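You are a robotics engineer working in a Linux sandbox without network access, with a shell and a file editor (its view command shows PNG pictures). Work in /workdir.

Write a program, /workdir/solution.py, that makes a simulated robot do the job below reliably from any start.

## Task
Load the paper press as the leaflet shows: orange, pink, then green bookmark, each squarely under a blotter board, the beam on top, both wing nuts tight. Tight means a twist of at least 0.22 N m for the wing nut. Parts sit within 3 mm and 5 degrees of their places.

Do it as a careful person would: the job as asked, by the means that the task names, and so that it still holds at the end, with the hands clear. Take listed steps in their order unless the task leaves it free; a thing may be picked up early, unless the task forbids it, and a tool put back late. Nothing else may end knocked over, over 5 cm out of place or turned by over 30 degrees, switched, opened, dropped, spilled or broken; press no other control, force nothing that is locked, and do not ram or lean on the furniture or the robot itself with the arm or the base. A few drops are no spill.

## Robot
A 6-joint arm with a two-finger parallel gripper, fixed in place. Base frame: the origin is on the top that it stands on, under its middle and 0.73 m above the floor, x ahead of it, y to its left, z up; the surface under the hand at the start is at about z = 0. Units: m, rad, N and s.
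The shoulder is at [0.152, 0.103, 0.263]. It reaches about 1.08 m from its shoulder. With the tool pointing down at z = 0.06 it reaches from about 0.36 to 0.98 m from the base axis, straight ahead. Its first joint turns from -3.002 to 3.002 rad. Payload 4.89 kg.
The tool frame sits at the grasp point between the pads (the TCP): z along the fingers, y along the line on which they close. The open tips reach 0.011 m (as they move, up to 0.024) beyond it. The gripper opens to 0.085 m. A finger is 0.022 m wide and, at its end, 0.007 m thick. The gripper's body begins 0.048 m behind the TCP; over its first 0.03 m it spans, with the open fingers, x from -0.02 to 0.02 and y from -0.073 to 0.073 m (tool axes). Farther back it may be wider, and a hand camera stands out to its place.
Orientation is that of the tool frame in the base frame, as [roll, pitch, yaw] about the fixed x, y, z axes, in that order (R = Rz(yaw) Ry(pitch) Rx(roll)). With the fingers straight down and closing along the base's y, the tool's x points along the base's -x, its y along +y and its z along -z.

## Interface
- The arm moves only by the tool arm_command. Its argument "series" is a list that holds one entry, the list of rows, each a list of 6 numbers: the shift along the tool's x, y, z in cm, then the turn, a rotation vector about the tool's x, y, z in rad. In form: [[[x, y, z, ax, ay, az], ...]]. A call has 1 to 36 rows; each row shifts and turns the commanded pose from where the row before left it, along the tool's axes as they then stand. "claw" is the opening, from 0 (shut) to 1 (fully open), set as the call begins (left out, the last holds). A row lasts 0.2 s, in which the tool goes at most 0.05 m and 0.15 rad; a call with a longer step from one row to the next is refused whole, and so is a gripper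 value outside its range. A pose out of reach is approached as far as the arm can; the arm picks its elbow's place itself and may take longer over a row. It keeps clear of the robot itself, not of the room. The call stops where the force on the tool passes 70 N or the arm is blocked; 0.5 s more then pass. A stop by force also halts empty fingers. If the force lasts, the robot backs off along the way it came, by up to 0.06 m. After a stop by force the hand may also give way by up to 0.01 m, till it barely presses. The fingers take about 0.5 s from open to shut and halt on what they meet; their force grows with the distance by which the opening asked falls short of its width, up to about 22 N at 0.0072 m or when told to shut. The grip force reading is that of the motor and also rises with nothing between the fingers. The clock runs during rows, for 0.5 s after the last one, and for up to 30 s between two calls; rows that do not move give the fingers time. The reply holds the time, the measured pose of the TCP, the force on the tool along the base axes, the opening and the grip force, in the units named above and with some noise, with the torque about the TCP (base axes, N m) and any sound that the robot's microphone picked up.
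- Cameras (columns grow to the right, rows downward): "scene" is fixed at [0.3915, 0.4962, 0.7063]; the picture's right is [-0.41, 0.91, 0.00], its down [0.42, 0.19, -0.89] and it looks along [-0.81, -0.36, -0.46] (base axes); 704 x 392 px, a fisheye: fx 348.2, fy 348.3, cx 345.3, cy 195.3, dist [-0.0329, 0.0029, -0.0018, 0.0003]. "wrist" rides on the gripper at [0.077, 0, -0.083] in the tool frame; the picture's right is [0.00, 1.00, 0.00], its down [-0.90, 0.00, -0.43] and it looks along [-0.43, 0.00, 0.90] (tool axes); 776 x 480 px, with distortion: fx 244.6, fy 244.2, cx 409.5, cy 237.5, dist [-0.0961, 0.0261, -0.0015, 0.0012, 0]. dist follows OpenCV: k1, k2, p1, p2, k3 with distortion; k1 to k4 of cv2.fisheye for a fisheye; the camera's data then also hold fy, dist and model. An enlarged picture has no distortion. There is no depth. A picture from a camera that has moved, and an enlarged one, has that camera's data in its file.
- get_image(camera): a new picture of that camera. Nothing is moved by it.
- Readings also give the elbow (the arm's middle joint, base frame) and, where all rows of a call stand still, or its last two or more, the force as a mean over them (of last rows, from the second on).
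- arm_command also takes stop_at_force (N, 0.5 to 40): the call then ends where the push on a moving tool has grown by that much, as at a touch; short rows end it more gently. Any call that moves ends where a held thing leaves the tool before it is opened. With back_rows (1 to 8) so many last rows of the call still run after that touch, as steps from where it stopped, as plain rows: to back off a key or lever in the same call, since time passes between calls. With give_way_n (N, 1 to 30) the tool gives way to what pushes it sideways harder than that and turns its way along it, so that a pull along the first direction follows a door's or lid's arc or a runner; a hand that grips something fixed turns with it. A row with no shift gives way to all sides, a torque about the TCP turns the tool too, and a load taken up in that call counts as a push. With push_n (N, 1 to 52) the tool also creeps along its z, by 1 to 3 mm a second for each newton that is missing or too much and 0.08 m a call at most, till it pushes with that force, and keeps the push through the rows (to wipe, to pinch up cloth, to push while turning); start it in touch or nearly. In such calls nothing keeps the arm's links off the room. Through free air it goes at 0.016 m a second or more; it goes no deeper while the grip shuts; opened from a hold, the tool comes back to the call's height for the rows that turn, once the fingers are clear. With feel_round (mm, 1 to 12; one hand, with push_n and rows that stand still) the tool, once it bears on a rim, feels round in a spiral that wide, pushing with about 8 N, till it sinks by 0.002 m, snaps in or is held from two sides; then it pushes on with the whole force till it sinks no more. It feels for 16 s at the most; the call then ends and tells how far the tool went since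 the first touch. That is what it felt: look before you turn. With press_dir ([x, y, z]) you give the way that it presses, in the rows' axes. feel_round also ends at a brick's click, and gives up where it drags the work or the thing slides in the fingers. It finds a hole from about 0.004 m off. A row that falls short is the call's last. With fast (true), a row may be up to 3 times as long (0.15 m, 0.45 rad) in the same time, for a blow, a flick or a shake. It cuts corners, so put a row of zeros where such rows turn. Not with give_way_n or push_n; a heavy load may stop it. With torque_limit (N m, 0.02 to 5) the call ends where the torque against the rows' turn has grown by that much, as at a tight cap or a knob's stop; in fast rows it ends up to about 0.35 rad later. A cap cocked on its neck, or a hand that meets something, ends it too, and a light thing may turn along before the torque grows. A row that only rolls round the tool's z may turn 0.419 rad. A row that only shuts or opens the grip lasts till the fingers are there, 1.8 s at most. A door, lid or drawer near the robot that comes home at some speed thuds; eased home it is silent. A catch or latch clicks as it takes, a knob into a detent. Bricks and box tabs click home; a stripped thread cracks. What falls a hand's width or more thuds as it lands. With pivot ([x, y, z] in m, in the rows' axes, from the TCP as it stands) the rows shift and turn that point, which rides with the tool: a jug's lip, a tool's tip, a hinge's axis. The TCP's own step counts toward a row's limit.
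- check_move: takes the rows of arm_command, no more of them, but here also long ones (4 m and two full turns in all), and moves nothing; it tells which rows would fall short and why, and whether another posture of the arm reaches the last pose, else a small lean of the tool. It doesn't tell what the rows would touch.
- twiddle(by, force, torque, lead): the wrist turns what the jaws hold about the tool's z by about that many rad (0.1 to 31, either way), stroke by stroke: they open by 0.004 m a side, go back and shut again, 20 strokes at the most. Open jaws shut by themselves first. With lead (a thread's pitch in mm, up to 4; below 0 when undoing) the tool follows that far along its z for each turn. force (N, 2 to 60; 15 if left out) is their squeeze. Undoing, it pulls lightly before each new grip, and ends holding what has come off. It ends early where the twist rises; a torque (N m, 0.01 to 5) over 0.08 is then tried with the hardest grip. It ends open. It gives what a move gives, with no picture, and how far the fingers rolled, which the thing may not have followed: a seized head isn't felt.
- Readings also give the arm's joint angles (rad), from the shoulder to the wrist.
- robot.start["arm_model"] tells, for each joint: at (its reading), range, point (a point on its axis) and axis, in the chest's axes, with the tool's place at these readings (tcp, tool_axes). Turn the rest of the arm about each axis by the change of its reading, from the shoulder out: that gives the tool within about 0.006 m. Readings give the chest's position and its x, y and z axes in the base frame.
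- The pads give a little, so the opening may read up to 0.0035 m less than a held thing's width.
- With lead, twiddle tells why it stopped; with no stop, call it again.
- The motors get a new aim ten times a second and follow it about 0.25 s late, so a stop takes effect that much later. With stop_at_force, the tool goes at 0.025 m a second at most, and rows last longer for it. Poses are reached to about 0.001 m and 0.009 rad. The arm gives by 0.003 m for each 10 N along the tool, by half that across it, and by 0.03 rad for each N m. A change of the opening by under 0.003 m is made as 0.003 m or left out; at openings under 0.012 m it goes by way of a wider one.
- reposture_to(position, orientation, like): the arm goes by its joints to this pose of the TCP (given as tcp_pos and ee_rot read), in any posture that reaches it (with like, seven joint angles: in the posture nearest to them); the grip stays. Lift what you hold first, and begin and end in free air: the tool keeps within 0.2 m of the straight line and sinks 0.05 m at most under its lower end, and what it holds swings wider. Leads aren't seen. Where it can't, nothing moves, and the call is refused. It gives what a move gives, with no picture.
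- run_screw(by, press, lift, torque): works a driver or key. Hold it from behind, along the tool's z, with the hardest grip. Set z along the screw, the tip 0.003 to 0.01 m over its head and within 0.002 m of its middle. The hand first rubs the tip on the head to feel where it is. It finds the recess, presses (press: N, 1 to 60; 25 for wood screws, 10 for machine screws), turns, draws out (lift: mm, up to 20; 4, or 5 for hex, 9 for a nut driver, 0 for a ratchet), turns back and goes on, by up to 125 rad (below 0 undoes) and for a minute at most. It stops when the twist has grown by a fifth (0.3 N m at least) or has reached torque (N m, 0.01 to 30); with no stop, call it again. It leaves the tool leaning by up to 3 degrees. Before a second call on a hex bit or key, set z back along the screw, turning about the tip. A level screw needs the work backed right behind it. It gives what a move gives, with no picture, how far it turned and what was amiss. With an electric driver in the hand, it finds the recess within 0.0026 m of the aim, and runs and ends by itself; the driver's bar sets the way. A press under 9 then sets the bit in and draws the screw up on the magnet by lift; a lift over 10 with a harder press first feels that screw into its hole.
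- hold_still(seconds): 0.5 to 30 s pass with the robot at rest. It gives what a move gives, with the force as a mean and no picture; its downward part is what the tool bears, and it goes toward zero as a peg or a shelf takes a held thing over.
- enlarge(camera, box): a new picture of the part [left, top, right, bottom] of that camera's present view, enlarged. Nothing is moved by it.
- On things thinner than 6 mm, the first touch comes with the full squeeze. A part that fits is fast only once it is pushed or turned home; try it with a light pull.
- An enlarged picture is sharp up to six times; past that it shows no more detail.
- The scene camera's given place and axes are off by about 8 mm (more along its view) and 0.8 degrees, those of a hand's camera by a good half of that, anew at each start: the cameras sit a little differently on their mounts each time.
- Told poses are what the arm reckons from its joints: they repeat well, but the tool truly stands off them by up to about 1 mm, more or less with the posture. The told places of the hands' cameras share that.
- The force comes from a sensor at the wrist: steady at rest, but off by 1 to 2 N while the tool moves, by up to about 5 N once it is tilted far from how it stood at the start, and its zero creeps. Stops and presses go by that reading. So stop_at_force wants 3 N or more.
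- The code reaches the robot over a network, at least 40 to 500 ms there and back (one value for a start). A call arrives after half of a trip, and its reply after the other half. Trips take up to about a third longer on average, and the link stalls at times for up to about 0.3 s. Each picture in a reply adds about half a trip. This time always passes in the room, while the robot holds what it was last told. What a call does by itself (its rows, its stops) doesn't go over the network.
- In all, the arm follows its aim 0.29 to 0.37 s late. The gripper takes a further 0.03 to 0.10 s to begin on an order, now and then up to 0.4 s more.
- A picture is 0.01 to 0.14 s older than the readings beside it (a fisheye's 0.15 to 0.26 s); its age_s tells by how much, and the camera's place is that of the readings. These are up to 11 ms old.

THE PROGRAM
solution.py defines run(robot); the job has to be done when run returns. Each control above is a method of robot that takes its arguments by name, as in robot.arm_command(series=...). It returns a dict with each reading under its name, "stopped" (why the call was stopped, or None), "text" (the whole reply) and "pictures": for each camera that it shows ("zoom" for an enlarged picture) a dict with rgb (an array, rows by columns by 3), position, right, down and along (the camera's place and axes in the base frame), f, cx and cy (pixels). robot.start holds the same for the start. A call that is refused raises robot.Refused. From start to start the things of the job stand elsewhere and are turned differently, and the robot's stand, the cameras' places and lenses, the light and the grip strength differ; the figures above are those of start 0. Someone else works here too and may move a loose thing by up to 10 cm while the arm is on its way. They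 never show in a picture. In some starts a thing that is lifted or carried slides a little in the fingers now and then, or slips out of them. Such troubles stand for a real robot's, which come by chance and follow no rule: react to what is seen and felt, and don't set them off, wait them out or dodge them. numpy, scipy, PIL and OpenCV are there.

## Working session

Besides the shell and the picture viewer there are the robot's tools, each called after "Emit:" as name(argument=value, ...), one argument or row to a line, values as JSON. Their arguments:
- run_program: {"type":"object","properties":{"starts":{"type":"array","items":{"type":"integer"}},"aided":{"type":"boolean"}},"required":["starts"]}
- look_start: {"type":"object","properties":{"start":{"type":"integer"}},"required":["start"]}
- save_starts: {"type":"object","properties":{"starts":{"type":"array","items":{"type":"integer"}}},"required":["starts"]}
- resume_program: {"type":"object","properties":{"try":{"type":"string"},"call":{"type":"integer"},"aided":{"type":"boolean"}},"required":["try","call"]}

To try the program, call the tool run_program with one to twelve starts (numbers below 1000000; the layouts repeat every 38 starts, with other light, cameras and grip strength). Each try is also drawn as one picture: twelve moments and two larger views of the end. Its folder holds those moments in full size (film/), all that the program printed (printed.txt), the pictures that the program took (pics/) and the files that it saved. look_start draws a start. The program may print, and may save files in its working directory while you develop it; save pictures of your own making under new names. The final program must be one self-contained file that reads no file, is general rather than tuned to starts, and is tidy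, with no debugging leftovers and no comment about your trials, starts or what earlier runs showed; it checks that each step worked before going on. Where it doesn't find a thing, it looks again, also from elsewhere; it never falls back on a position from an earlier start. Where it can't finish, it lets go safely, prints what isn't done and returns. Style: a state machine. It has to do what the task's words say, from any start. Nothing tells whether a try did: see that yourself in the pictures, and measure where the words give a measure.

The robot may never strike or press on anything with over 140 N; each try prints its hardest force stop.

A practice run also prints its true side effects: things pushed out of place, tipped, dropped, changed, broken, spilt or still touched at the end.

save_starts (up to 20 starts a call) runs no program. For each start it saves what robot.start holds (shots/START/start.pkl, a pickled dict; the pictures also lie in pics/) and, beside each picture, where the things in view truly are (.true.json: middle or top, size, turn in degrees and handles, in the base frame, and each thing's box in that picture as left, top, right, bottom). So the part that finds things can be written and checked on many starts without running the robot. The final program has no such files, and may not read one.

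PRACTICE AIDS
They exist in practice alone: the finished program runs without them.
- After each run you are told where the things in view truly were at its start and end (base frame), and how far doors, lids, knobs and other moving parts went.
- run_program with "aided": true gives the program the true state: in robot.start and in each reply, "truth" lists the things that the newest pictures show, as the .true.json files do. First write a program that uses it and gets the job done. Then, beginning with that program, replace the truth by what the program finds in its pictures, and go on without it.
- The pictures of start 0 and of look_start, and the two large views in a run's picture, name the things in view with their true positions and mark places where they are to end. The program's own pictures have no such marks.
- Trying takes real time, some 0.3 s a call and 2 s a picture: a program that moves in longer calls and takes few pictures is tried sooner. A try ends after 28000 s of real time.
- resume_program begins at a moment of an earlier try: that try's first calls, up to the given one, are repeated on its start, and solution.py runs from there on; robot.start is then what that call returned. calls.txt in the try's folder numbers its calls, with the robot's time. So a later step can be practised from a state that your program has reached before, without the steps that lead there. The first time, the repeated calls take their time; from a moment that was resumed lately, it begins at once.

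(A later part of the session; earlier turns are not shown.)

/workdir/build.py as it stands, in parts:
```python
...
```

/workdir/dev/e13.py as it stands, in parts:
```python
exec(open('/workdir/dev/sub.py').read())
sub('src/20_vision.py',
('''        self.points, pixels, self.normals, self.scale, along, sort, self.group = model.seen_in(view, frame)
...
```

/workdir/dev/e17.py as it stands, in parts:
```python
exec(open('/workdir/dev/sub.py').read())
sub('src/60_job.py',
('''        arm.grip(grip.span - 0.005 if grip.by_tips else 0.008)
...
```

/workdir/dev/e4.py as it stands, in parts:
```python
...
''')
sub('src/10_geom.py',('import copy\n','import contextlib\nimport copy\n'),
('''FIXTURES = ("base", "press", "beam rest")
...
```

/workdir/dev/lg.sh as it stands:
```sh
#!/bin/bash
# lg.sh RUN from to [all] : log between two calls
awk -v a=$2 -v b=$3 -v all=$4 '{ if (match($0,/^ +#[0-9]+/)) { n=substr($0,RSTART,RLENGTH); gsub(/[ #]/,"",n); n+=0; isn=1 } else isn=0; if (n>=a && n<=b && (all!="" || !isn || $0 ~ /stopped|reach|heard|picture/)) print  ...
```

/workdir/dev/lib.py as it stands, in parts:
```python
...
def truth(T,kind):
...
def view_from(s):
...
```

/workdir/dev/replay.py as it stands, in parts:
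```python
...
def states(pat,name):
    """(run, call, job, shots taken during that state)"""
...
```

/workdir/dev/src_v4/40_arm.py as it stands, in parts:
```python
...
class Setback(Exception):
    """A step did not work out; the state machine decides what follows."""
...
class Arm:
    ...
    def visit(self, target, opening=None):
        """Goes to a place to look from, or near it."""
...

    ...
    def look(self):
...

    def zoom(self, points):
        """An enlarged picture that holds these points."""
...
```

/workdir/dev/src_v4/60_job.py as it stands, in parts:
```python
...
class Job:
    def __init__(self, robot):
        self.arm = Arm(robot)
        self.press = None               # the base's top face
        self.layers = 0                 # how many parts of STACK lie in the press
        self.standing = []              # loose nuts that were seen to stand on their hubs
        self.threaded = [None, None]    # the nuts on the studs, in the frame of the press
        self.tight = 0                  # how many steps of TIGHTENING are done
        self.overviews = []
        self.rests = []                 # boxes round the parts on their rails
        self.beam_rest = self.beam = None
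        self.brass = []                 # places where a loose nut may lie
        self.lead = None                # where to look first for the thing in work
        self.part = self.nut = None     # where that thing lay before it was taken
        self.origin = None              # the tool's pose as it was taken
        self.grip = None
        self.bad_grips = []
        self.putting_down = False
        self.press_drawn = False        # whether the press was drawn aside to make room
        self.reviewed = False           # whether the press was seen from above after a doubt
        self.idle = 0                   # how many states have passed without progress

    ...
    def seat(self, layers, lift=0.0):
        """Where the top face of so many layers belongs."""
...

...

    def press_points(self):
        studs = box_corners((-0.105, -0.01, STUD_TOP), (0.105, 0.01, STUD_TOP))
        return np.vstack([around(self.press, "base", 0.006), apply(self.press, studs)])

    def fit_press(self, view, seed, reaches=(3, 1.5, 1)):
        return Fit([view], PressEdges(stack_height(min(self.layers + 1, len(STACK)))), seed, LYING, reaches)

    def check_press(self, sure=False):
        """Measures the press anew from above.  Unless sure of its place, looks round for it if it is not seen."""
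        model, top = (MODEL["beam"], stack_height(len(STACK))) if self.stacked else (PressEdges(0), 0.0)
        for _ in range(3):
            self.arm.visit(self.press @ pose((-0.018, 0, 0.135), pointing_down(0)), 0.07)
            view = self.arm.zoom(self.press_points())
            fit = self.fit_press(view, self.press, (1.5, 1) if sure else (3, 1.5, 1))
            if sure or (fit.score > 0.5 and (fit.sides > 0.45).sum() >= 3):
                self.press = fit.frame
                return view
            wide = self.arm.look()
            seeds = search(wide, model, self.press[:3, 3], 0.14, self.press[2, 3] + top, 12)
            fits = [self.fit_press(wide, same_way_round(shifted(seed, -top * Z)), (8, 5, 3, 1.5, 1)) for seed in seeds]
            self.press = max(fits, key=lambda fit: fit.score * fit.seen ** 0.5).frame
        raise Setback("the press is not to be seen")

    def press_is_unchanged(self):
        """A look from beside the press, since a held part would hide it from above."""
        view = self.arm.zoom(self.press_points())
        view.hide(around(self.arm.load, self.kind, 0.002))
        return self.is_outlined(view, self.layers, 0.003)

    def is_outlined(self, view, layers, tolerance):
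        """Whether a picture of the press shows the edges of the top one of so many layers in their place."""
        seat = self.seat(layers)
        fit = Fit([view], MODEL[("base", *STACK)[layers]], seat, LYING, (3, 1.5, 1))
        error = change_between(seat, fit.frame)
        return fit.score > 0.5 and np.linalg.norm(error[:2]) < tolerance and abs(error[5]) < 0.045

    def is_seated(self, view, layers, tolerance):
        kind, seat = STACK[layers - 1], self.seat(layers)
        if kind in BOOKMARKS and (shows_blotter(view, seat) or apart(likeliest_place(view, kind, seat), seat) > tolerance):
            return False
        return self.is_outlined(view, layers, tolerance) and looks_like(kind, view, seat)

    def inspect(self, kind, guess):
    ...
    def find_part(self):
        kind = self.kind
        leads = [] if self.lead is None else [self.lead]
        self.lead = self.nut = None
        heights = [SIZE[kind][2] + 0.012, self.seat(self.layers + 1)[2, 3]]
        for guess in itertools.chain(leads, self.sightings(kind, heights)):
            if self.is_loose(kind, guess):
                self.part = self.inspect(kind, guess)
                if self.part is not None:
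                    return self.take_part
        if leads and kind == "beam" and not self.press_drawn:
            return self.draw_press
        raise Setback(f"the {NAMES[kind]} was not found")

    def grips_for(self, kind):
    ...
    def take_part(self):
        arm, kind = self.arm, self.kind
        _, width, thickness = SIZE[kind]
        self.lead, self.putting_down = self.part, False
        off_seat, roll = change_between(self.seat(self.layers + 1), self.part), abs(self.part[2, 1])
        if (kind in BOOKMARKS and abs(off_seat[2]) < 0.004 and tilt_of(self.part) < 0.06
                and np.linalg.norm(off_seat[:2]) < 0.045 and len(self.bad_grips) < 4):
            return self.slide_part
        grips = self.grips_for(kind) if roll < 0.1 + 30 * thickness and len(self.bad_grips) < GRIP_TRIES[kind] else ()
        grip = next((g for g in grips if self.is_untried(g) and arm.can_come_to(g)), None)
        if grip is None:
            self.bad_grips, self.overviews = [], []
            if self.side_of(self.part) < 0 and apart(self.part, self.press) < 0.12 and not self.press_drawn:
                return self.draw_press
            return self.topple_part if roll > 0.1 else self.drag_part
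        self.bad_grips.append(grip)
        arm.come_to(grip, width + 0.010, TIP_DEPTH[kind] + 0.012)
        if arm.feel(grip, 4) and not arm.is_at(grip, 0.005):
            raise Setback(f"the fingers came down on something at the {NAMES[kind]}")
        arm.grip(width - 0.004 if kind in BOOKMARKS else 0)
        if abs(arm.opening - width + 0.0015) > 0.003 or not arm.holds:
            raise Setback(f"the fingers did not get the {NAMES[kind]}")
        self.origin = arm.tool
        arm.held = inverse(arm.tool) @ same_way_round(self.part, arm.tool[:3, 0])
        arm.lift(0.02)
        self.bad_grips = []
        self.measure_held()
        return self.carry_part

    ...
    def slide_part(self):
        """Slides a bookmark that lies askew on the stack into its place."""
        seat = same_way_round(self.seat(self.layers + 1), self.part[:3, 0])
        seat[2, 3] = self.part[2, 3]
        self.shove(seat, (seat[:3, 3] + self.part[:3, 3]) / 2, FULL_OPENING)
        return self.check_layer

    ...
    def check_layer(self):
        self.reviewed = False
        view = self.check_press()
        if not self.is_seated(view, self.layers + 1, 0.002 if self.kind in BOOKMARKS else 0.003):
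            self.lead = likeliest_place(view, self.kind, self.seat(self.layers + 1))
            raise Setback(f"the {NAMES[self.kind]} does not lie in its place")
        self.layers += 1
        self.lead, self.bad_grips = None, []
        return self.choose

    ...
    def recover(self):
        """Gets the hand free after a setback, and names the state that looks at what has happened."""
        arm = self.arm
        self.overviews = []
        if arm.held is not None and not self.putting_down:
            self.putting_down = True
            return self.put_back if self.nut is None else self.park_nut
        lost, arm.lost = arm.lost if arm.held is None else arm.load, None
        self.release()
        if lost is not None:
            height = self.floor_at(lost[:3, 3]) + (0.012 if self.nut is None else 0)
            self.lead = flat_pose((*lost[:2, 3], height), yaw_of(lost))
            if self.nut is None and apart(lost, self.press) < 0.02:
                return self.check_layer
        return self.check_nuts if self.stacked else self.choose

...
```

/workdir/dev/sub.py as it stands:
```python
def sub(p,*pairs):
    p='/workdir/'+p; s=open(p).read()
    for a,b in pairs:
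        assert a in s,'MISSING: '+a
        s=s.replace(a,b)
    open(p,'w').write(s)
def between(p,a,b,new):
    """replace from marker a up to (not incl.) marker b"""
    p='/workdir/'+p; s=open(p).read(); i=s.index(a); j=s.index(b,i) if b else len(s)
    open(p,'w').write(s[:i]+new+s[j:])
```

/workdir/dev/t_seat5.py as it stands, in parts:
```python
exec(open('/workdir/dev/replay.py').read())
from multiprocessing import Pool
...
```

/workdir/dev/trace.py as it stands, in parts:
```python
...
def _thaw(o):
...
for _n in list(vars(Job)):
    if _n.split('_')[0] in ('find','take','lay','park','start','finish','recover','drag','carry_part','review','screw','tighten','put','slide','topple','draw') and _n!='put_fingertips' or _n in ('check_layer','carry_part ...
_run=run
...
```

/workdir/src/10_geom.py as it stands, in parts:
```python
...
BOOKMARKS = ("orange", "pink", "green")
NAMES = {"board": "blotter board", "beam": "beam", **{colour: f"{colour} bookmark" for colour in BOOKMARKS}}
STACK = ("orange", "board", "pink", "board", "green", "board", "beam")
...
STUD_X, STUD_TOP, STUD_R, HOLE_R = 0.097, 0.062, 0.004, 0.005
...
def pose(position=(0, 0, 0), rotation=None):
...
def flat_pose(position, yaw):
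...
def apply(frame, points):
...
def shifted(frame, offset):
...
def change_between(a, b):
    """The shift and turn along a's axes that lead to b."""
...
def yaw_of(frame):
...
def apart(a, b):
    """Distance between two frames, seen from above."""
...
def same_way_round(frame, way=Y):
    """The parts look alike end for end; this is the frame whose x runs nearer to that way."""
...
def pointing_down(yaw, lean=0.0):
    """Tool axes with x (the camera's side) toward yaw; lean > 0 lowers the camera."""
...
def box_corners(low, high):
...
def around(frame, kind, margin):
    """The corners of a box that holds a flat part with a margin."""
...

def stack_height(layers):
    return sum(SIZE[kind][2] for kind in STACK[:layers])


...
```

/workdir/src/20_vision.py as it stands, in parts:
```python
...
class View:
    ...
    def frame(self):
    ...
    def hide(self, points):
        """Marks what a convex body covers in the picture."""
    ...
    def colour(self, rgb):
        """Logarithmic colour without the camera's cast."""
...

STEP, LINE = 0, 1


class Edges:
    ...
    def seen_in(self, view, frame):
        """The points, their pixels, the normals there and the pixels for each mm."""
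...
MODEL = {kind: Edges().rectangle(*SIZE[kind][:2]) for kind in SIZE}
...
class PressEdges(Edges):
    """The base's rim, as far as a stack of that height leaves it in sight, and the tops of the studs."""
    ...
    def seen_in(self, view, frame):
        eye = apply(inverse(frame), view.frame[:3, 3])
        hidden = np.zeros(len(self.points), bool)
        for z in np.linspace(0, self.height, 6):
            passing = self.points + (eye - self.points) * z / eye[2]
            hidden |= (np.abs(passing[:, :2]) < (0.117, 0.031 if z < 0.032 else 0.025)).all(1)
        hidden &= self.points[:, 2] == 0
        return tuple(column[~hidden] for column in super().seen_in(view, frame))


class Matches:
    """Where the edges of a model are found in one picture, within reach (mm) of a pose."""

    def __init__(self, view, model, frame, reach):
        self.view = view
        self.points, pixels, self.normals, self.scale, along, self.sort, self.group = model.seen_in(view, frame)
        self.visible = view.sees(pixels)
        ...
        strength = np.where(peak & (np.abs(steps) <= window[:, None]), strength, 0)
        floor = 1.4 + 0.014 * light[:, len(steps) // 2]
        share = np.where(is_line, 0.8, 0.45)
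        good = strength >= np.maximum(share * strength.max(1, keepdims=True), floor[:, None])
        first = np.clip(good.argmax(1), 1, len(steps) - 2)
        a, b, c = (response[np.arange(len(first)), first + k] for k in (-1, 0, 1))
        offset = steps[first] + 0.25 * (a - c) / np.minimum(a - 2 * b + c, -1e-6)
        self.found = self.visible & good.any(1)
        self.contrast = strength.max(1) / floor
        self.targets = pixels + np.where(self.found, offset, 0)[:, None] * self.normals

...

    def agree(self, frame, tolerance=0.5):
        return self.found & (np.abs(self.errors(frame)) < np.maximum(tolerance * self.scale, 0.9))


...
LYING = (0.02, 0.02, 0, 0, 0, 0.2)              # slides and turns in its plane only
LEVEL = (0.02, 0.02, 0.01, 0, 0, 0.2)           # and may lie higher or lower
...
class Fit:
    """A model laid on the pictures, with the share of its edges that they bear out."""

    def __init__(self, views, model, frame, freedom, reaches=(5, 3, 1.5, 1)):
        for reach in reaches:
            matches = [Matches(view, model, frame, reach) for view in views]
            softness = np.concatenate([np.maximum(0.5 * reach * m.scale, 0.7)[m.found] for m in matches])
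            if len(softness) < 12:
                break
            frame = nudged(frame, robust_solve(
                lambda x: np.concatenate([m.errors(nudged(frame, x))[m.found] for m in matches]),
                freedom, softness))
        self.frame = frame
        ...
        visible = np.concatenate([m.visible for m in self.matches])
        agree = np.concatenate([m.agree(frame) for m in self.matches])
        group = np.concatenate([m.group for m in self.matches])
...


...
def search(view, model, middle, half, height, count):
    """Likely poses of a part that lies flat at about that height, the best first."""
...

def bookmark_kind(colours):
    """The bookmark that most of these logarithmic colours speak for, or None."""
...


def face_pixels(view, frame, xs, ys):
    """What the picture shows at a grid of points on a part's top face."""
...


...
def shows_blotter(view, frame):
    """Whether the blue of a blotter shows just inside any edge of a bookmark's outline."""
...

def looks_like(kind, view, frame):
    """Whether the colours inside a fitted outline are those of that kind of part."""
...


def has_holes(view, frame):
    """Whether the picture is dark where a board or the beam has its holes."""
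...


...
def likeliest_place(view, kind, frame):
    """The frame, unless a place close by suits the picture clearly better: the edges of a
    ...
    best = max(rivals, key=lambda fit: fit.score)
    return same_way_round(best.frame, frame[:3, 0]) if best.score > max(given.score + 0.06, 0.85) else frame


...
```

```bash
cd /workdir && cat > dev/e18.py <<'E'
exec(open('/workdir/dev/sub.py').read())
sub('src/20_vision.py',("""        self.contrast = strength.max(1) / floor
""",""))
between('src/20_vision.py','def bookmark_kind(colours):','def face_pixels','''def bookmark_kind(view, rgb):
    """The bookmark that most of these pixels speak for; GLARE if they are washed out; else None."""
    telling = rgb[(rgb[:, 1] < 250) | (rgb[:, 2] < 244)]
    (red, green, blue), (r, g, b) = view.colour(telling).T, telling.T
    clipped = telling.max(1) > 250      # these keep only a faint tint
    votes = {"green": np.where(clipped, g - np.maximum(r, b) > 8, (green - red > 0.06) & (2 * green - red - blue > 0.1)),
             "pink": np.where(clipped, (r - g > 8) & (b - g > 4), (red - green > 0.06) & (blue - green > 0.04)),
             "orange": np.where(clipped, (r - g > -3) & (g - b > 8),
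                                (red - green > -0.02) & (red - blue > 0.35) & (green - blue > 0.15))}
    kind = max(votes, key=lambda name: votes[name].sum())
    if votes[kind].sum() > max(0.4 * len(telling), 2):
        return kind
    return GLARE if len(telling) < 0.1 * len(rgb) else None


''')
between('src/20_vision.py','def looks_like(kind, view, frame):','def has_holes','''def looks_like(kind, view, frame, in_glare=False):
    """Whether the colours inside a fitted outline are those of that kind of part.  in_glare is
    the answer for a bookmark whose colour is washed out."""
    face = face_pixels(view, frame, np.linspace(-0.068, 0.068, 15), np.linspace(-0.018, 0.018, 5))
    if len(face) < 15:
        return False
    shade, (red, green, blue) = bookmark_kind(view, face), view.colour(face).T
    if kind in BOOKMARKS and shade == GLARE:
        # Green is the last one left, and no blotter goes on beyond its ends.
        beyond = face_pixels(view, frame, (-0.079, 0.079), np.linspace(-0.018, 0.018, 9))
        return in_glare or (kind == BOOKMARKS[-1] and (beyond[:, 2] < 220).sum() > 13)
    if kind in BOOKMARKS:
        return shade == kind
    if kind in ("base", "board"):
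        return shade == GLARE or (shade is None and np.median(blue - red) > -0.15)
    return kind != "beam" or np.median(red - green) > -0.03


def has_all_edges(view, kind, frame):
    """Whether the picture shows an edge along each side of a part's place.  A bookmark
    that lies off its place covers one side of the printed frame."""
    matches = Matches(view, MODEL[kind], frame, 2.4)
    visible, found = (np.bincount(matches.group, marks) for marks in (matches.visible, matches.found))
    return (found > 0.6 * visible)[visible > 4].all()


''')
sub('src/20_vision.py',("""STEP, LINE = 0, 1
""","""STEP, LINE = 0, 1
GLARE = "glare"
"""),("max(given.score + 0.06, 0.85)","max(given.score + 0.06, 0.8)"),
("""        return tuple(column[~hidden] for column in super().seen_in(view, frame))
""","""        return tuple(column[~hidden] for column in super().seen_in(view, frame))

    @staticmethod
    def merit(fit):
        \"\"\"The lesser of two shares that the picture bears out: of the long sides, of the ends and studs.\"\"\"
        matches = fit.matches[0]
        agree, is_end = matches.agree(fit.frame, 0.8), matches.group >= 2
        return min(agree[part].sum() / max(matches.visible[part].sum(), 20) for part in (is_end, ~is_end))
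"""))
between('src/60_job.py','    def press_points(self):','    def press_is_unchanged','''    def fit_press(self, view, seed, reaches=(3, 1.5, 1)):
        return Fit([view], PressEdges(stack_height(min(self.layers + 1, len(STACK)))), seed, LYING, reaches)

    def search_press(self):
        """The likeliest place of the press in a wide picture."""
        view, tops = self.arm.look(), {(kind, stack_height(n)) for n, kind in enumerate(("base", *STACK))
                                       if kind not in BOOKMARKS and n <= self.layers + 1}
        seeds = [same_way_round(shifted(seed, -top * Z)) for kind, top in sorted(tops, key=lambda top: top[1])[-2:]
                 for seed in search(view, MODEL[kind], self.press[:3, 3], 0.14, self.press[2, 3] + top, 6)]
        fits = [self.fit_press(view, seed, (8, 5, 3, 1.5, 1)) for seed in [self.press] + seeds]
        return max(fits, key=PressEdges.merit).frame

    def check_press(self, sure=False):
        """Measures the press anew from above.  Unless sure of its place, looks round for it if it is not plain to see."""
        place = self.press
        for _ in range(3):
            self.arm.visit(place @ pose((-0.018, 0, 0.135), pointing_down(0)), 0.07)
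            view = self.arm.zoom(around_press(place))
            fit = self.fit_press(view, place, (1.5, 1) if sure else (3, 1.5, 1))
            merit = PressEdges.merit(fit)
            if not sure and merit < 0.65:
                place = self.search_press()
                if apart(place, fit.frame) > 0.003 or merit < 0.3:
                    continue
            self.press = fit.frame
            return view
        raise Setback("the press is not to be seen")

''')
sub('src/60_job.py',("self.arm.zoom(self.press_points())","self.arm.zoom(around_press(self.press))"),
("arm.zoom(self.press_points())","arm.zoom(around_press(self.press))"),
("""        seat = self.seat(layers)
        fit = Fit([view], MODEL[("base", *STACK)[layers]], seat, LYING, (3, 1.5, 1))
        error = change_between(seat, fit.frame)
        return fit.score > 0.5 and np.linalg.norm(error[:2]) < tolerance and abs(error[5]) < 0.045
""","""        kind, seat = ("base", *STACK)[layers], self.seat(layers)
        fit = Fit([view], MODEL[kind], seat, LYING, (3, 1.5, 1))
        error = change_between(seat, fit.frame)
        shown = has_all_edges(view, kind, seat) if kind in BOOKMARKS else fit.score > 0.5
        return shown and np.linalg.norm(error[:2]) < tolerance and abs(error[5]) < 0.045
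"""),("and looks_like(kind, view, seat)\n","and looks_like(kind, view, seat, in_glare=True)\n"))
sub('src/10_geom.py',('''def stack_height(layers):''','''def around_press(frame):
    studs = box_corners((-0.105, -0.01, STUD_TOP), (0.105, 0.01, STUD_TOP))
    return np.vstack([around(frame, "base", 0.006), apply(frame, studs)])


def stack_height(layers):'''))
E
python dev/e18.py && cat > dev/t_reg.py <<'E'
exec(open('/workdir/dev/replay.py').read())
from multiprocessing import Pool
def one(pat):
  R=[]
  for name in ('check_layer','carry_part'):
   for run,c,job,P in states(pat,name):
    if not P or job.layers>6 or not P[0]['truth'] or not hasattr(job.arm,'held'): continue
    v=view_from(P[0]); merit=1
    if name=='check_layer':
        f=job.fit_press(v,job.press); job.press=f.frame; merit=PressEdges.merit(f); n=job.layers+1
        verdict=job.is_seated(v,n,0.002 if job.kind in BOOKMARKS else 0.003)
    else:
        n=job.layers; v.hide(around(v.tool@job.arm.held,job.kind,0.002)); verdict=job.is_outlined(v,n,0.003)
    kind=('base',*STACK)[n]; seat=job.seat(n)
    tb=truth(v.truth,'base'); tk=truth(v.truth,kind)
    if not tb: continue
    t=same_way_round(min(tk,key=lambda t:apart(t,tb[0])+5*abs(t[2,3]-seat[2,3])),seat[:3,0]) if tk else None
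    e=change_between(same_way_round(tb[0],seat[:3,0]),t) if t is not None else np.full(6,9.)
    dz=t[2,3]-seat[2,3] if t is not None else 9
    ok=np.linalg.norm(e[:2])<0.0026 and abs(e[5])<0.06 and abs(dz)<0.003
    R.append((name,run,c,kind,bool(ok),bool(verdict),np.round([e[0]*1e3,e[1]*1e3,np.degrees(e[5]),dz*1e3],1),round(merit,2)))
  return R
with Pool(2) as p: R=sum(p.map(one,sys.argv[1:]),[])
print(len(R))
for r in R:
    if r[4]!=r[5] or r[7]<0.7: print(*r)
E
python dev/t_reg.py 035 036 038 04
```

```text
467
carry_part 035_start12 102 orange True False [ 0.  -1.   0.   0.1] 1
check_layer 036_start11 255 pink True False [ 2.   1.  -1.   0.5] 0.94
check_layer 036_start15 379 board True True [ 0.  -1.   0.   0.4] 0.68
check_layer 036_start2 55 orange True False [0.  2.  0.  0.2] 0.89
check_layer 036_start20 188 board True False [-1.  -1.   0.   0.1] 0.97
carry_part 036_start20 149 orange True False [1.  0.  0.  0.1] 1
carry_part 036_start20 172 orange True False [1.  0.  0.  0.1] 1
carry_part 036_start20 208 orange True False [1.  0.  0.  0.1] 1
carry_part 036_start4 309 pink True False [ 0.  -1.   0.   0.2] 1
carry_part 038_start12 112 orange True False [ 0. -1.  0.  0.] 1
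carry_part 038_start21 316 orange True False [0.  0.  0.  0.4] 1
carry_part 038_start21 367 pink True False [-1.   0.   0.   0.4] 1
carry_part 042_start42 131 orange True False [ 0. -1. -1. -0.] 1
carry_part 042_start42 186 pink True False [ 0. -1.  0. -0.] 1
carry_part 042_start49 279 green True False [ 0.  0.  0. -0.] 1
carry_part 042_start75 117 orange True False [ 0.   0.  -1.   0.7] 1
```

```bash
cd /workdir && cat > dev/e19.py <<'E'
exec(open('/workdir/dev/sub.py').read())
sub('src/60_job.py',("""        kind, seat = ("base", *STACK)[layers], self.seat(layers)
        fit = Fit([view], MODEL[kind], seat, LYING, (3, 1.5, 1))
        error = change_between(seat, fit.frame)
        shown = has_all_edges(view, kind, seat) if kind in BOOKMARKS else fit.score > 0.5
        return shown and""","""        seat = self.seat(layers)
        fit = Fit([view], MODEL[("base", *STACK)[layers]], seat, LYING, (3, 1.5, 1))
        error = change_between(seat, fit.frame)
        return fit.score > 0.45 and"""),
("""        if kind in BOOKMARKS and (shows_blotter(view, seat) or apart(likeliest_place(view, kind, seat), seat) > tolerance):
""","""        if kind in BOOKMARKS and (shows_blotter(view, seat) or not has_all_edges(view, kind, seat)
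                                  or apart(likeliest_place(view, kind, seat), seat) > tolerance):
"""))
s=open('/workdir/dev/t_reg.py').read()
s=s.replace("round(merit,2)))","round(merit,2),round(Fit([v],MODEL[kind],seat,LYING,(3,1.5,1)).score,2)))").replace("r[7]<0.7","r[7]<0.7 or (r[4] and r[8]<0.58) or (not r[4] and r[8]>0.38 and r[3] not in BOOKMARKS)")
open('/workdir/dev/t_reg.py','w').write(s)
E
python dev/e19.py; python dev/t_reg.py 035 036 038 04
```

```text
467
check_layer 036_start11 255 pink True False [ 2.   1.  -1.   0.5] 0.94 0.92
check_layer 036_start15 379 board True True [ 0.  -1.   0.   0.4] 0.68 0.88
check_layer 036_start2 55 orange True False [0.  2.  0.  0.2] 0.89 0.94
check_layer 036_start20 127 board True True [-1.  -1.   0.   0.1] 0.97 0.52
check_layer 036_start20 188 board True False [-1.  -1.   0.   0.1] 0.97 0.4
carry_part 036_start15 204 pink False True [ 6.  17.   2.   0.4] 1 0.61
carry_part 036_start15 252 pink False True [ 6.  18.   1.   0.4] 1 0.55
carry_part 036_start16 60 orange False True [ 2.  11.  -1.   0.4] 1 0.62
carry_part 036_start16 84 orange False True [ 2.  11.  -1.   0.4] 1 0.64
carry_part 036_start20 149 orange True False [1.  0.  0.  0.1] 1 0.36
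carry_part 036_start20 172 orange True False [1.  0.  0.  0.1] 1 0.36
carry_part 036_start20 208 orange True False [1.  0.  0.  0.1] 1 0.34
carry_part 036_start26 197 pink False True [ 1.6 12.1 -2.   0.3] 1 0.63
carry_part 036_start4 309 pink True True [ 0.  -1.   0.   0.2] 1 0.49
carry_part 036_start8 103 orange False True [-0.5 13.  -1.   0.1] 1 0.65
carry_part 036_start8 136 orange False True [-0.5 13.  -1.   0.1] 1 0.67
carry_part 036_start8 467 board True True [ 0.  -1.   0.   0.1] 1 0.51
carry_part 036_start9 226 pink False True [ 4.  11.   6.   0.3] 1 0.5
check_layer 042_start42 282 beam True True [ 0. -1.  0. -0.] 0.96 0.53
check_layer 042_start75 400 beam True True [0.  0.  0.  0.7] 0.95 0.56
carry_part 042_start49 279 green True False [ 0.  0.  0. -0.] 1 0.02
carry_part 042_start73 216 pink False True [-0.9 21.1  3.   0.4] 1 0.63
```

```bash
cd /workdir && cat > dev/t_reg2.py <<'E'
exec(open('/workdir/dev/replay.py').read())
from multiprocessing import Pool
def one(pat):
  R=[]
  for name in ('check_layer','carry_part'):
   for run,c,job,P in states(pat,name):
    if not P or job.layers>6 or not P[0]['truth'] or not hasattr(job.arm,'held'): continue
    v=view_from(P[0])
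    if name=='check_layer':
        f=job.fit_press(v,job.press); job.press=f.frame; n=job.layers+1
    else:
        n=job.layers; v.hide(around(v.tool@job.arm.held,job.kind,0.002))
    kind=('base',*STACK)[n]; seat=job.seat(n)
    if kind in BOOKMARKS and name=='check_layer': continue
    tb=truth(v.truth,'base'); tk=truth(v.truth,kind)
    if not tb: continue
    t=same_way_round(min(tk,key=lambda t:apart(t,tb[0])+5*abs(t[2,3]-seat[2,3])),seat[:3,0]) if tk else None
    e=change_between(same_way_round(tb[0],seat[:3,0]),t) if t is not None else np.full(6,9.)
    dz=t[2,3]-seat[2,3] if t is not None else 9
    ok=np.linalg.norm(e[:2])<0.0026 and abs(e[5])<0.06 and abs(dz)<0.003
    f=Fit([v],MODEL[kind],seat,LYING,(3,1.5,1)); m=f.matches[0]; pl=m.sort==STEP
    sc=[max(m.agree(f.frame,t).sum()/max(m.visible.sum(),1),0.8*m.agree(f.frame,t)[pl].sum()/max(m.visible[pl].sum(),1)) for t in (0.5,0.8,1.0)]
    lv=Fit([v],MODEL[kind],seat,LEVEL,(3,1.5,1))
    R.append((name,run,c,kind,bool(ok),np.round([e[0]*1e3,e[1]*1e3,np.degrees(e[5]),dz*1e3],1),np.array(sc),f.sides,round(lv.score,2),np.round(change_between(seat,lv.frame)[:3]*1e3,1)))
  return R
with Pool(2) as p: R=sum(p.map(one,sys.argv[1:]),[])
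for r in sorted([r for r in R if r[4]],key=lambda r:r[6][0])[:14]: print(*r)
for r in sorted([r for r in R if not r[4] and r[3] not in BOOKMARKS],key=lambda r:-r[6][2])[:6]: print(*r)
E
python dev/t_reg2.py 035 036 038 04
```

```text
carry_part 042_start49 279 green True [ 0.  0.  0. -0.] [0.02 0.02 0.02] [0.  0.  0.1] 0.02 [0. 0. 0.]
carry_part 036_start20 208 orange True [1.  0.  0.  0.1] [0.34 0.36 0.36] [0. 1. 0.] 0.34 [-0.3  2.2 -0.4]
carry_part 036_start20 149 orange True [1.  0.  0.  0.1] [0.36 0.36 0.36] [0.  1.  0.1] 0.36 [ 1.8  2.3 -0.4]
carry_part 036_start20 172 orange True [1.  0.  0.  0.1] [0.36 0.36 0.36] [0.  1.  0.1] 0.36 [ 0.4  2.3 -0.4]
check_layer 036_start20 188 board True [-1.  -1.   0.   0.1] [0.4  0.55 0.62] [0.5  0.73 0.1  0.1  0.   0.68 0.   0.5  0.25 0.75] 0.84 [-0.4 -0.1  7.9]
carry_part 036_start4 309 pink True [ 0.  -1.   0.   0.2] [0.49 0.51 0.53] [0.  1.  0.7] 0.49 [-0.9 -0.3  0.1]
carry_part 036_start8 467 board True [ 0.  -1.   0.   0.1] [0.51 0.63 0.7 ] [0.6  0.56 1.   0.   0.   0.   0.5 ] 0.74 [-0.2  3.  -3.9]
check_layer 036_start20 127 board True [-1.  -1.   0.   0.1] [0.52 0.52 0.53] [0.09 1.   0.3  1.   0.   0.   0.   0.   0.75 0.92] 0.55 [ 0.3  0.1 -4.7]
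check_layer 042_start42 282 beam True [ 0. -1.  0. -0.] [0.53 0.79 0.87] [0.11 0.95 0.2  1.   0.42 0.42] 0.73 [ 1.   0.1 -3.3]
check_layer 042_start75 400 beam True [0.  0.  0.  0.7] [0.56 0.81 0.88] [0.05 0.95 0.   1.   0.5  0.75] 0.76 [ 0.1 -0.2 -3.3]
carry_part 042_start73 282 green True [0.  0.  0.  0.4] [0.58 0.58 0.71] [0. 1. 1.] 1.0 [0.7 2.  2.3]
carry_part 036_start8 446 board True [ 0.  -1.   0.   0.1] [0.58 0.73 0.74] [0.67 0.67 1.   0.   0.   0.   0.67] 0.74 [-0.1  2.9 -3.9]
check_layer 042_start68 263 beam True [ 0.  -1.   0.   0.4] [0.61 0.81 0.89] [0.3  0.95 0.   1.   0.5  0.67] 0.81 [-0.5 -0.4 -1.2]
carry_part 042_start68 221 green True [0.  0.  0.  0.4] [0.62 0.78 0.91] [0.5  0.53 1.  ] 1.0 [0.5 2.3 2.9]
check_layer 036_start11 181 board False [ 14.8 105.8  -2.  -31.5] [0.37 0.44 0.55] [0.   0.09 0.   0.1  0.95 0.59 0.   1.   0.25 0.5 ] 0.34 [-0.6  1.3 -1.9]
check_layer 036_start15 212 board False [ 0.   0.   0.  -9.6] [0.38 0.41 0.45] [0.86 0.14 0.   0.2  0.95 0.   0.   0.4  0.25 0.5 ] 0.64 [ -0.5   0.1 -10.2]
check_layer 036_start26 102 board False [  9.5  99.4  -2.  -31.7] [0.28 0.35 0.43] [0.   0.32 0.   0.   0.95 0.   0.   0.8  0.17 0.42] 0.41 [ 0.4  0.6 -7. ]
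check_layer 036_start12 92 board False [ -2.  102.   -2.  -24.9] [0.3  0.36 0.41] [0.05 0.05 0.   0.   0.86 0.32 0.   1.   0.08 0.5 ] 0.34 [-0.6  1.1 -2.1]
check_layer 036_start2 93 board False [  7.   79.   -1.  -31.8] [0.28 0.3  0.4 ] [0.   0.   0.   0.1  0.95 0.   0.   1.   0.17 0.75] 0.4 [-0.4  0.7 -6.2]
check_layer 036_start4 283 board False [ 1.   0.  -1.  -9.8] [0.3  0.35 0.39] [0.86 0.32 0.4  0.   0.   0.   0.   0.7  0.   0.25] 0.33 [2.2 0.5 1.8]
```

```bash
cd /workdir && cat > dev/e20.py <<'E'
exec(open('/workdir/dev/sub.py').read())
sub('src/20_vision.py',("reaches=(5, 3, 1.5, 1)):\n        for reach","reaches=(5, 3, 1.5, 1), tolerance=0.5):\n        for reach"),
("[m.agree(frame) for m in self.matches]","[m.agree(frame, tolerance) for m in self.matches]"),
("def agree(self, frame, tolerance=0.5):","def agree(self, frame, tolerance):"),
("def looks_like(kind, view, frame, in_glare=False):","def looks_like(kind, view, frame, trusted=False):"),
("""that kind of part.  in_glare is
    the answer for a bookmark whose colour is washed out.""","""that kind of part.  A trusted
    bookmark passes where its colour is washed out."""),("return in_glare or","return trusted or"))
sub('src/60_job.py',("""seat, LYING, (3, 1.5, 1))
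        error = change_between(seat, fit.frame)
        return fit.score > 0.45 and""","""seat, LYING, (3, 1.5, 1), 0.8)
        error = change_between(seat, fit.frame)
        return fit.score > 0.5 and"""),
("def is_seated(self, view, layers, tolerance):","def is_seated(self, view, layers, tolerance, trusted=True):"),
("looks_like(kind, view, seat, in_glare=True)","looks_like(kind, view, seat, trusted)"),
("""        if leads and kind == "beam" and not self.press_drawn:
            return self.draw_press
        raise Setback(f"the {NAMES[kind]} was not found")
""","""        return self.recount

    def recount(self):
        \"\"\"The part is nowhere else, so looks whether it lies in the press after all.\"\"\"
        view = self.check_press()
        for layers in range(self.begun, self.layers, -1):
            if self.is_seated(view, layers, 0.0025):
                self.layers = layers
                return self.choose
        if self.begun == len(STACK) and not self.press_drawn:
            return self.draw_press
        raise Setback(f"the {NAMES[self.kind]} was not found")
"""),
("""        self.layers = 0                 # how many parts of STACK lie in the press
""","""        self.layers = 0                 # how many parts of STACK lie in the press
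        self.begun = 0                  # and how many have been taken up
        self.dropped = False            # whether the last of them fell
"""),
("""        self.origin = arm.tool
""","""        self.origin, self.begun, self.dropped = arm.tool, max(self.begun, self.layers + 1), False
"""),
("0.002 if self.kind in BOOKMARKS else 0.003):\n            self.lead","0.002 if self.kind in BOOKMARKS else 0.003, not self.dropped):\n            self.lead"),
("""            self.lead = flat_pose((*lost[:2, 3], height), yaw_of(lost))
""","""            self.lead, self.dropped = flat_pose((*lost[:2, 3], height), yaw_of(lost)), True
"""))
E
python dev/e20.py; grep -n "dropped" src/60_job.py; cat dev/x_drop.py; ls dev/x_*
```

```text
33:        self.dropped = False            # whether the last of them fell
376:        self.origin, self.begun, self.dropped = arm.tool, max(self.begun, self.layers + 1), False
538:        if not self.is_seated(view, self.layers + 1, 0.002 if self.kind in BOOKMARKS else 0.003, not self.dropped):
785:            self.lead, self.dropped = flat_pose((*lost[:2, 3], height), yaw_of(lost)), True
# dev: skip the nuts, and let each part fall once somewhere between the lane and its seat
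PATIENCE=32
_rng=[]; _dropped=set()
_choose=Job.choose
def _choose2(s):
    if s.press is not None and s.stacked: return None
    if s.press is not None and s.layers==0: s.standing=[pose((1,1,0))]*2
    return _choose(s)
_choose2.__name__='choose'; Job.choose=_choose2
_lay=Job.lay_part
def lay_part(s):
    if not _rng: _rng.append(np.random.default_rng(int(abs(s.arm.first_view.tool[:3,3]).sum()*1e5)))
    r=_rng[0]; arm=s.arm
    if s.layers in _dropped: return _lay(s)
    _dropped.add(s.layers); side=s.side_of(s.part); u=r.uniform(0,.085)*side
    lift=CARRY_LIFT if s.kind in BOOKMARKS else STUD_TOP-stack_height(s.layers)+.012
    off=flat_pose((r.normal(0,.003),u,0),r.normal(0,.05))
    goal=s.seat(s.layers+1,lift)@off@inverse(arm.held)
    arm.move(shifted(arm.tool,Z*(goal[2,3]-arm.tool[2,3])),goal)
    _log('DROP %d %s %.0f'%(s.layers,s.kind,u*1e3))
    arm.grip(arm.opening+.012)
    raise Setback('no drop')
Job.lay_part=lay_part
dev/x_cal.py
dev/x_drop.py
dev/x_free.py
dev/x_pinch.py
dev/x_reach.py
dev/x_reach2.py
dev/x_reach3.py
dev/x_set.py
dev/x_stick.py
dev/x_thread.py
```

```bash
cd /workdir && cat > dev/x_stop.py <<'E'
# dev: stop once one more layer than at the start lies in the press
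_choose_=Job.choose; _L0=[]
def _choose3(s):
    if not _L0: _L0.append(_thaw(_RESUME[2]).layers)
    if s.layers>_L0[0]: return None
    return _choose_(s)
_choose3.__name__='choose'; Job.choose=_choose3
PATIENCE=30
E
python - <<'E'
s=open('/workdir/dev/trace.py').read()
s=s.replace("'topple','draw')","'topple','draw','recount')")
open('/workdir/dev/trace.py','w').write(s)
s=open('/workdir/dev/sum.py').read()
s=s.replace("'topple','draw')","'topple','draw','recount')")
open('/workdir/dev/sum.py','w').write(s)
E
python build.py 042_start73:194 dev/trace.py dev/x_stop.py; ls runs/042_start73; grep -n "^19[3-6]" runs/042_start73/calls.txt | cut -c1-120
```

```text
resume (194, 'recover')
2004 lines
calls.txt
film
film.png
log.txt
pics
printed.txt
shots.pkl
solution.py
states.pkl
193:193 325.9 s enlarge
194:194 327.4 s arm_command
195:195 329.0 s arm_command
196:196 330.4 s arm_command
```

Emit:
resume_program(
  try="042_start73",
  call=194,
  aided=true,
)

```text
start 73: the program ran to its end; ended at 376 s after 32 calls; force stops 0; side effects: none; picture: runs/043_start73/film.png
truly, at the start (base frame, m): press base middle [0.242, -0.595, 0.046], turned -87.0 degrees; orange bookmark middle [0.315, -0.335, 0.017], turned -90.0 degrees; blotter board middle [0.242, -0.865, 0.02], turned -91.0 degrees; pink bookmark middle [0.397, -0.335, 0.017], turned -90.0 degrees; blotter board middle [0.324, -0.867, 0.02], turned -91.0 degrees; green bookmark middle [0.233, -0.335, 0.017], turned -90.0 degrees; blotter board middle [0.406, -0.868, 0.02], turned -91.0 degrees; press beam middle [0.42, -0.552, 0.017], turned -92.0 degrees; wing nut middle [0.143, -0.496, 0.009], turned 143.0 degrees; wing nut middle [0.135, -0.627, 0.009], turned -30.0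 degrees; bookmark rest middle [0.315, -0.335, 0.008], turned -90.0 degrees; beam rest middle [0.39, -0.551, 0.008], turned -92.0 degrees
truly, at the end (base frame, m): press base middle [0.242, -0.595, 0.046], turned -87.0 degrees; blotter board middle [0.243, -0.596, 0.036], turned -87.0 degrees; pink bookmark middle [0.242, -0.596, 0.041], turned -87.0 degrees; blotter board middle [0.324, -0.867, 0.02], turned -91.0 degrees; green bookmark middle [0.233, -0.335, 0.017], turned -90.0 degrees; blotter board middle [0.406, -0.868, 0.02], turned -91.0 degrees; press beam middle [0.42, -0.552, 0.017], turned -92.0 degrees; wing nut middle [0.134, -0.589, 0.011], turned 161.0 degrees; wing nut middle [0.062, -0.533, 0.011], turned -128.0 degrees; beam rest middle [0.39, -0.551, 0.008], turned -92.0 degrees; blotter rest middle [0.324, -0.867, 0.008], turned -91.0 degrees; bookmark rest middle [0.315, -0.335, 0.008], turned -90.0 degrees; press leaflet middle [0.572, -0.582, 0.133], turned -91.0 degrees
Setback: the pink bookmark does not lie in its place
Setback: the pink bookmark does not lie in its place
```

```bash
cd /workdir && dev/lg.sh 043_start73 190 240 | grep -v picture; python build.py dev/trace.py
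```

```text
 < release None  (0.0s)
 < recover check_layer  (0.0s)
== STATE check_layer at call 196
> check_layer
 < check_press View (242.6 -596.2 29.6|0.0 0.0 92.5) (0.1s)
 < is_seated False  (0.0s)
 ! check_layer SETBACK the pink bookmark does not lie in its place
== STATE recover at call 198
> recover
> release
 < release None  (0.0s)
 < recover choose  (0.0s)
== STATE find_part at call 200
> find_part
> inspect pink (220.9 -598.0 41.6|0.0 0.0 96.0)
 < inspect (220.7 -598.2 42.1|0.0 0.0 96.1)  (0.1s)
 < find_part take_part  (0.1s)
== STATE take_part at call 204
> take_part
 < take_part slide_part  (0.0s)
== STATE slide_part at call 204
> slide_part
> shove (242.6 -596.2 42.1|0.0 0.0 92.5) [ 232. -597.   42.] 0.0850
> put_fingertips [ 232. -597.   34.] 3.2475 0.0850
 #208 t346.4 (231.9 -597.1 52.1|0.4 -0.1 -173.9) w85.2 g0.8 F[ 0.1 -0.1  1.9] Tz0.040 q6 -1.62 stopped in row 6: FORCE
 < put_fingertips True  (0.0s)
 < shove None  (0.0s)
 < slide_part check_layer  (0.0s)
== STATE check_layer at call 210
> check_layer
 < check_press View (242.5 -596.2 29.6|0.0 0.0 92.5) (0.1s)
 < is_seated False  (0.0s)
 ! check_layer SETBACK the pink bookmark does not lie in its place
== STATE recover at call 212
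> recover
> release
 < release None  (0.0s)
 < recover choose  (0.0s)
== STATE find_part at call 214
> find_part
> inspect pink (238.5 -597.1 41.6|0.0 0.0 93.4)
 < inspect (238.4 -597.0 42.0|0.0 0.0 93.4)  (0.1s)
 < find_part take_part  (0.1s)
== STATE take_part at call 218
> take_part
 < take_part slide_part  (0.0s)
== STATE slide_part at call 218
> slide_part
> shove (242.5 -596.2 42.0|0.0 0.0 92.5) [ 240. -597.   42.] 0.0850
> put_fingertips [ 240. -597.   34.] 3.2018 0.0850
 #222 t368.9 (240.9 -596.8 52.3|0.2 0.1 -176.5) w85.2 g0.9 F[ 0.3 -0.1  1.8] Tz0.020 q6 -1.55 stopped in row 6: FORCE
 < put_fingertips True  (0.0s)
 < shove None  (0.0s)
 < slide_part check_layer  (0.0s)
== STATE check_layer at call 224
> check_layer
 < check_press View (242.5 -596.2 29.6|0.0 0.0 92.5) (0.1s)
 < is_outlined True  (0.0s)
 < is_seated True  (0.3s)
 < check_layer choose  (0.4s)
1991 lines
```

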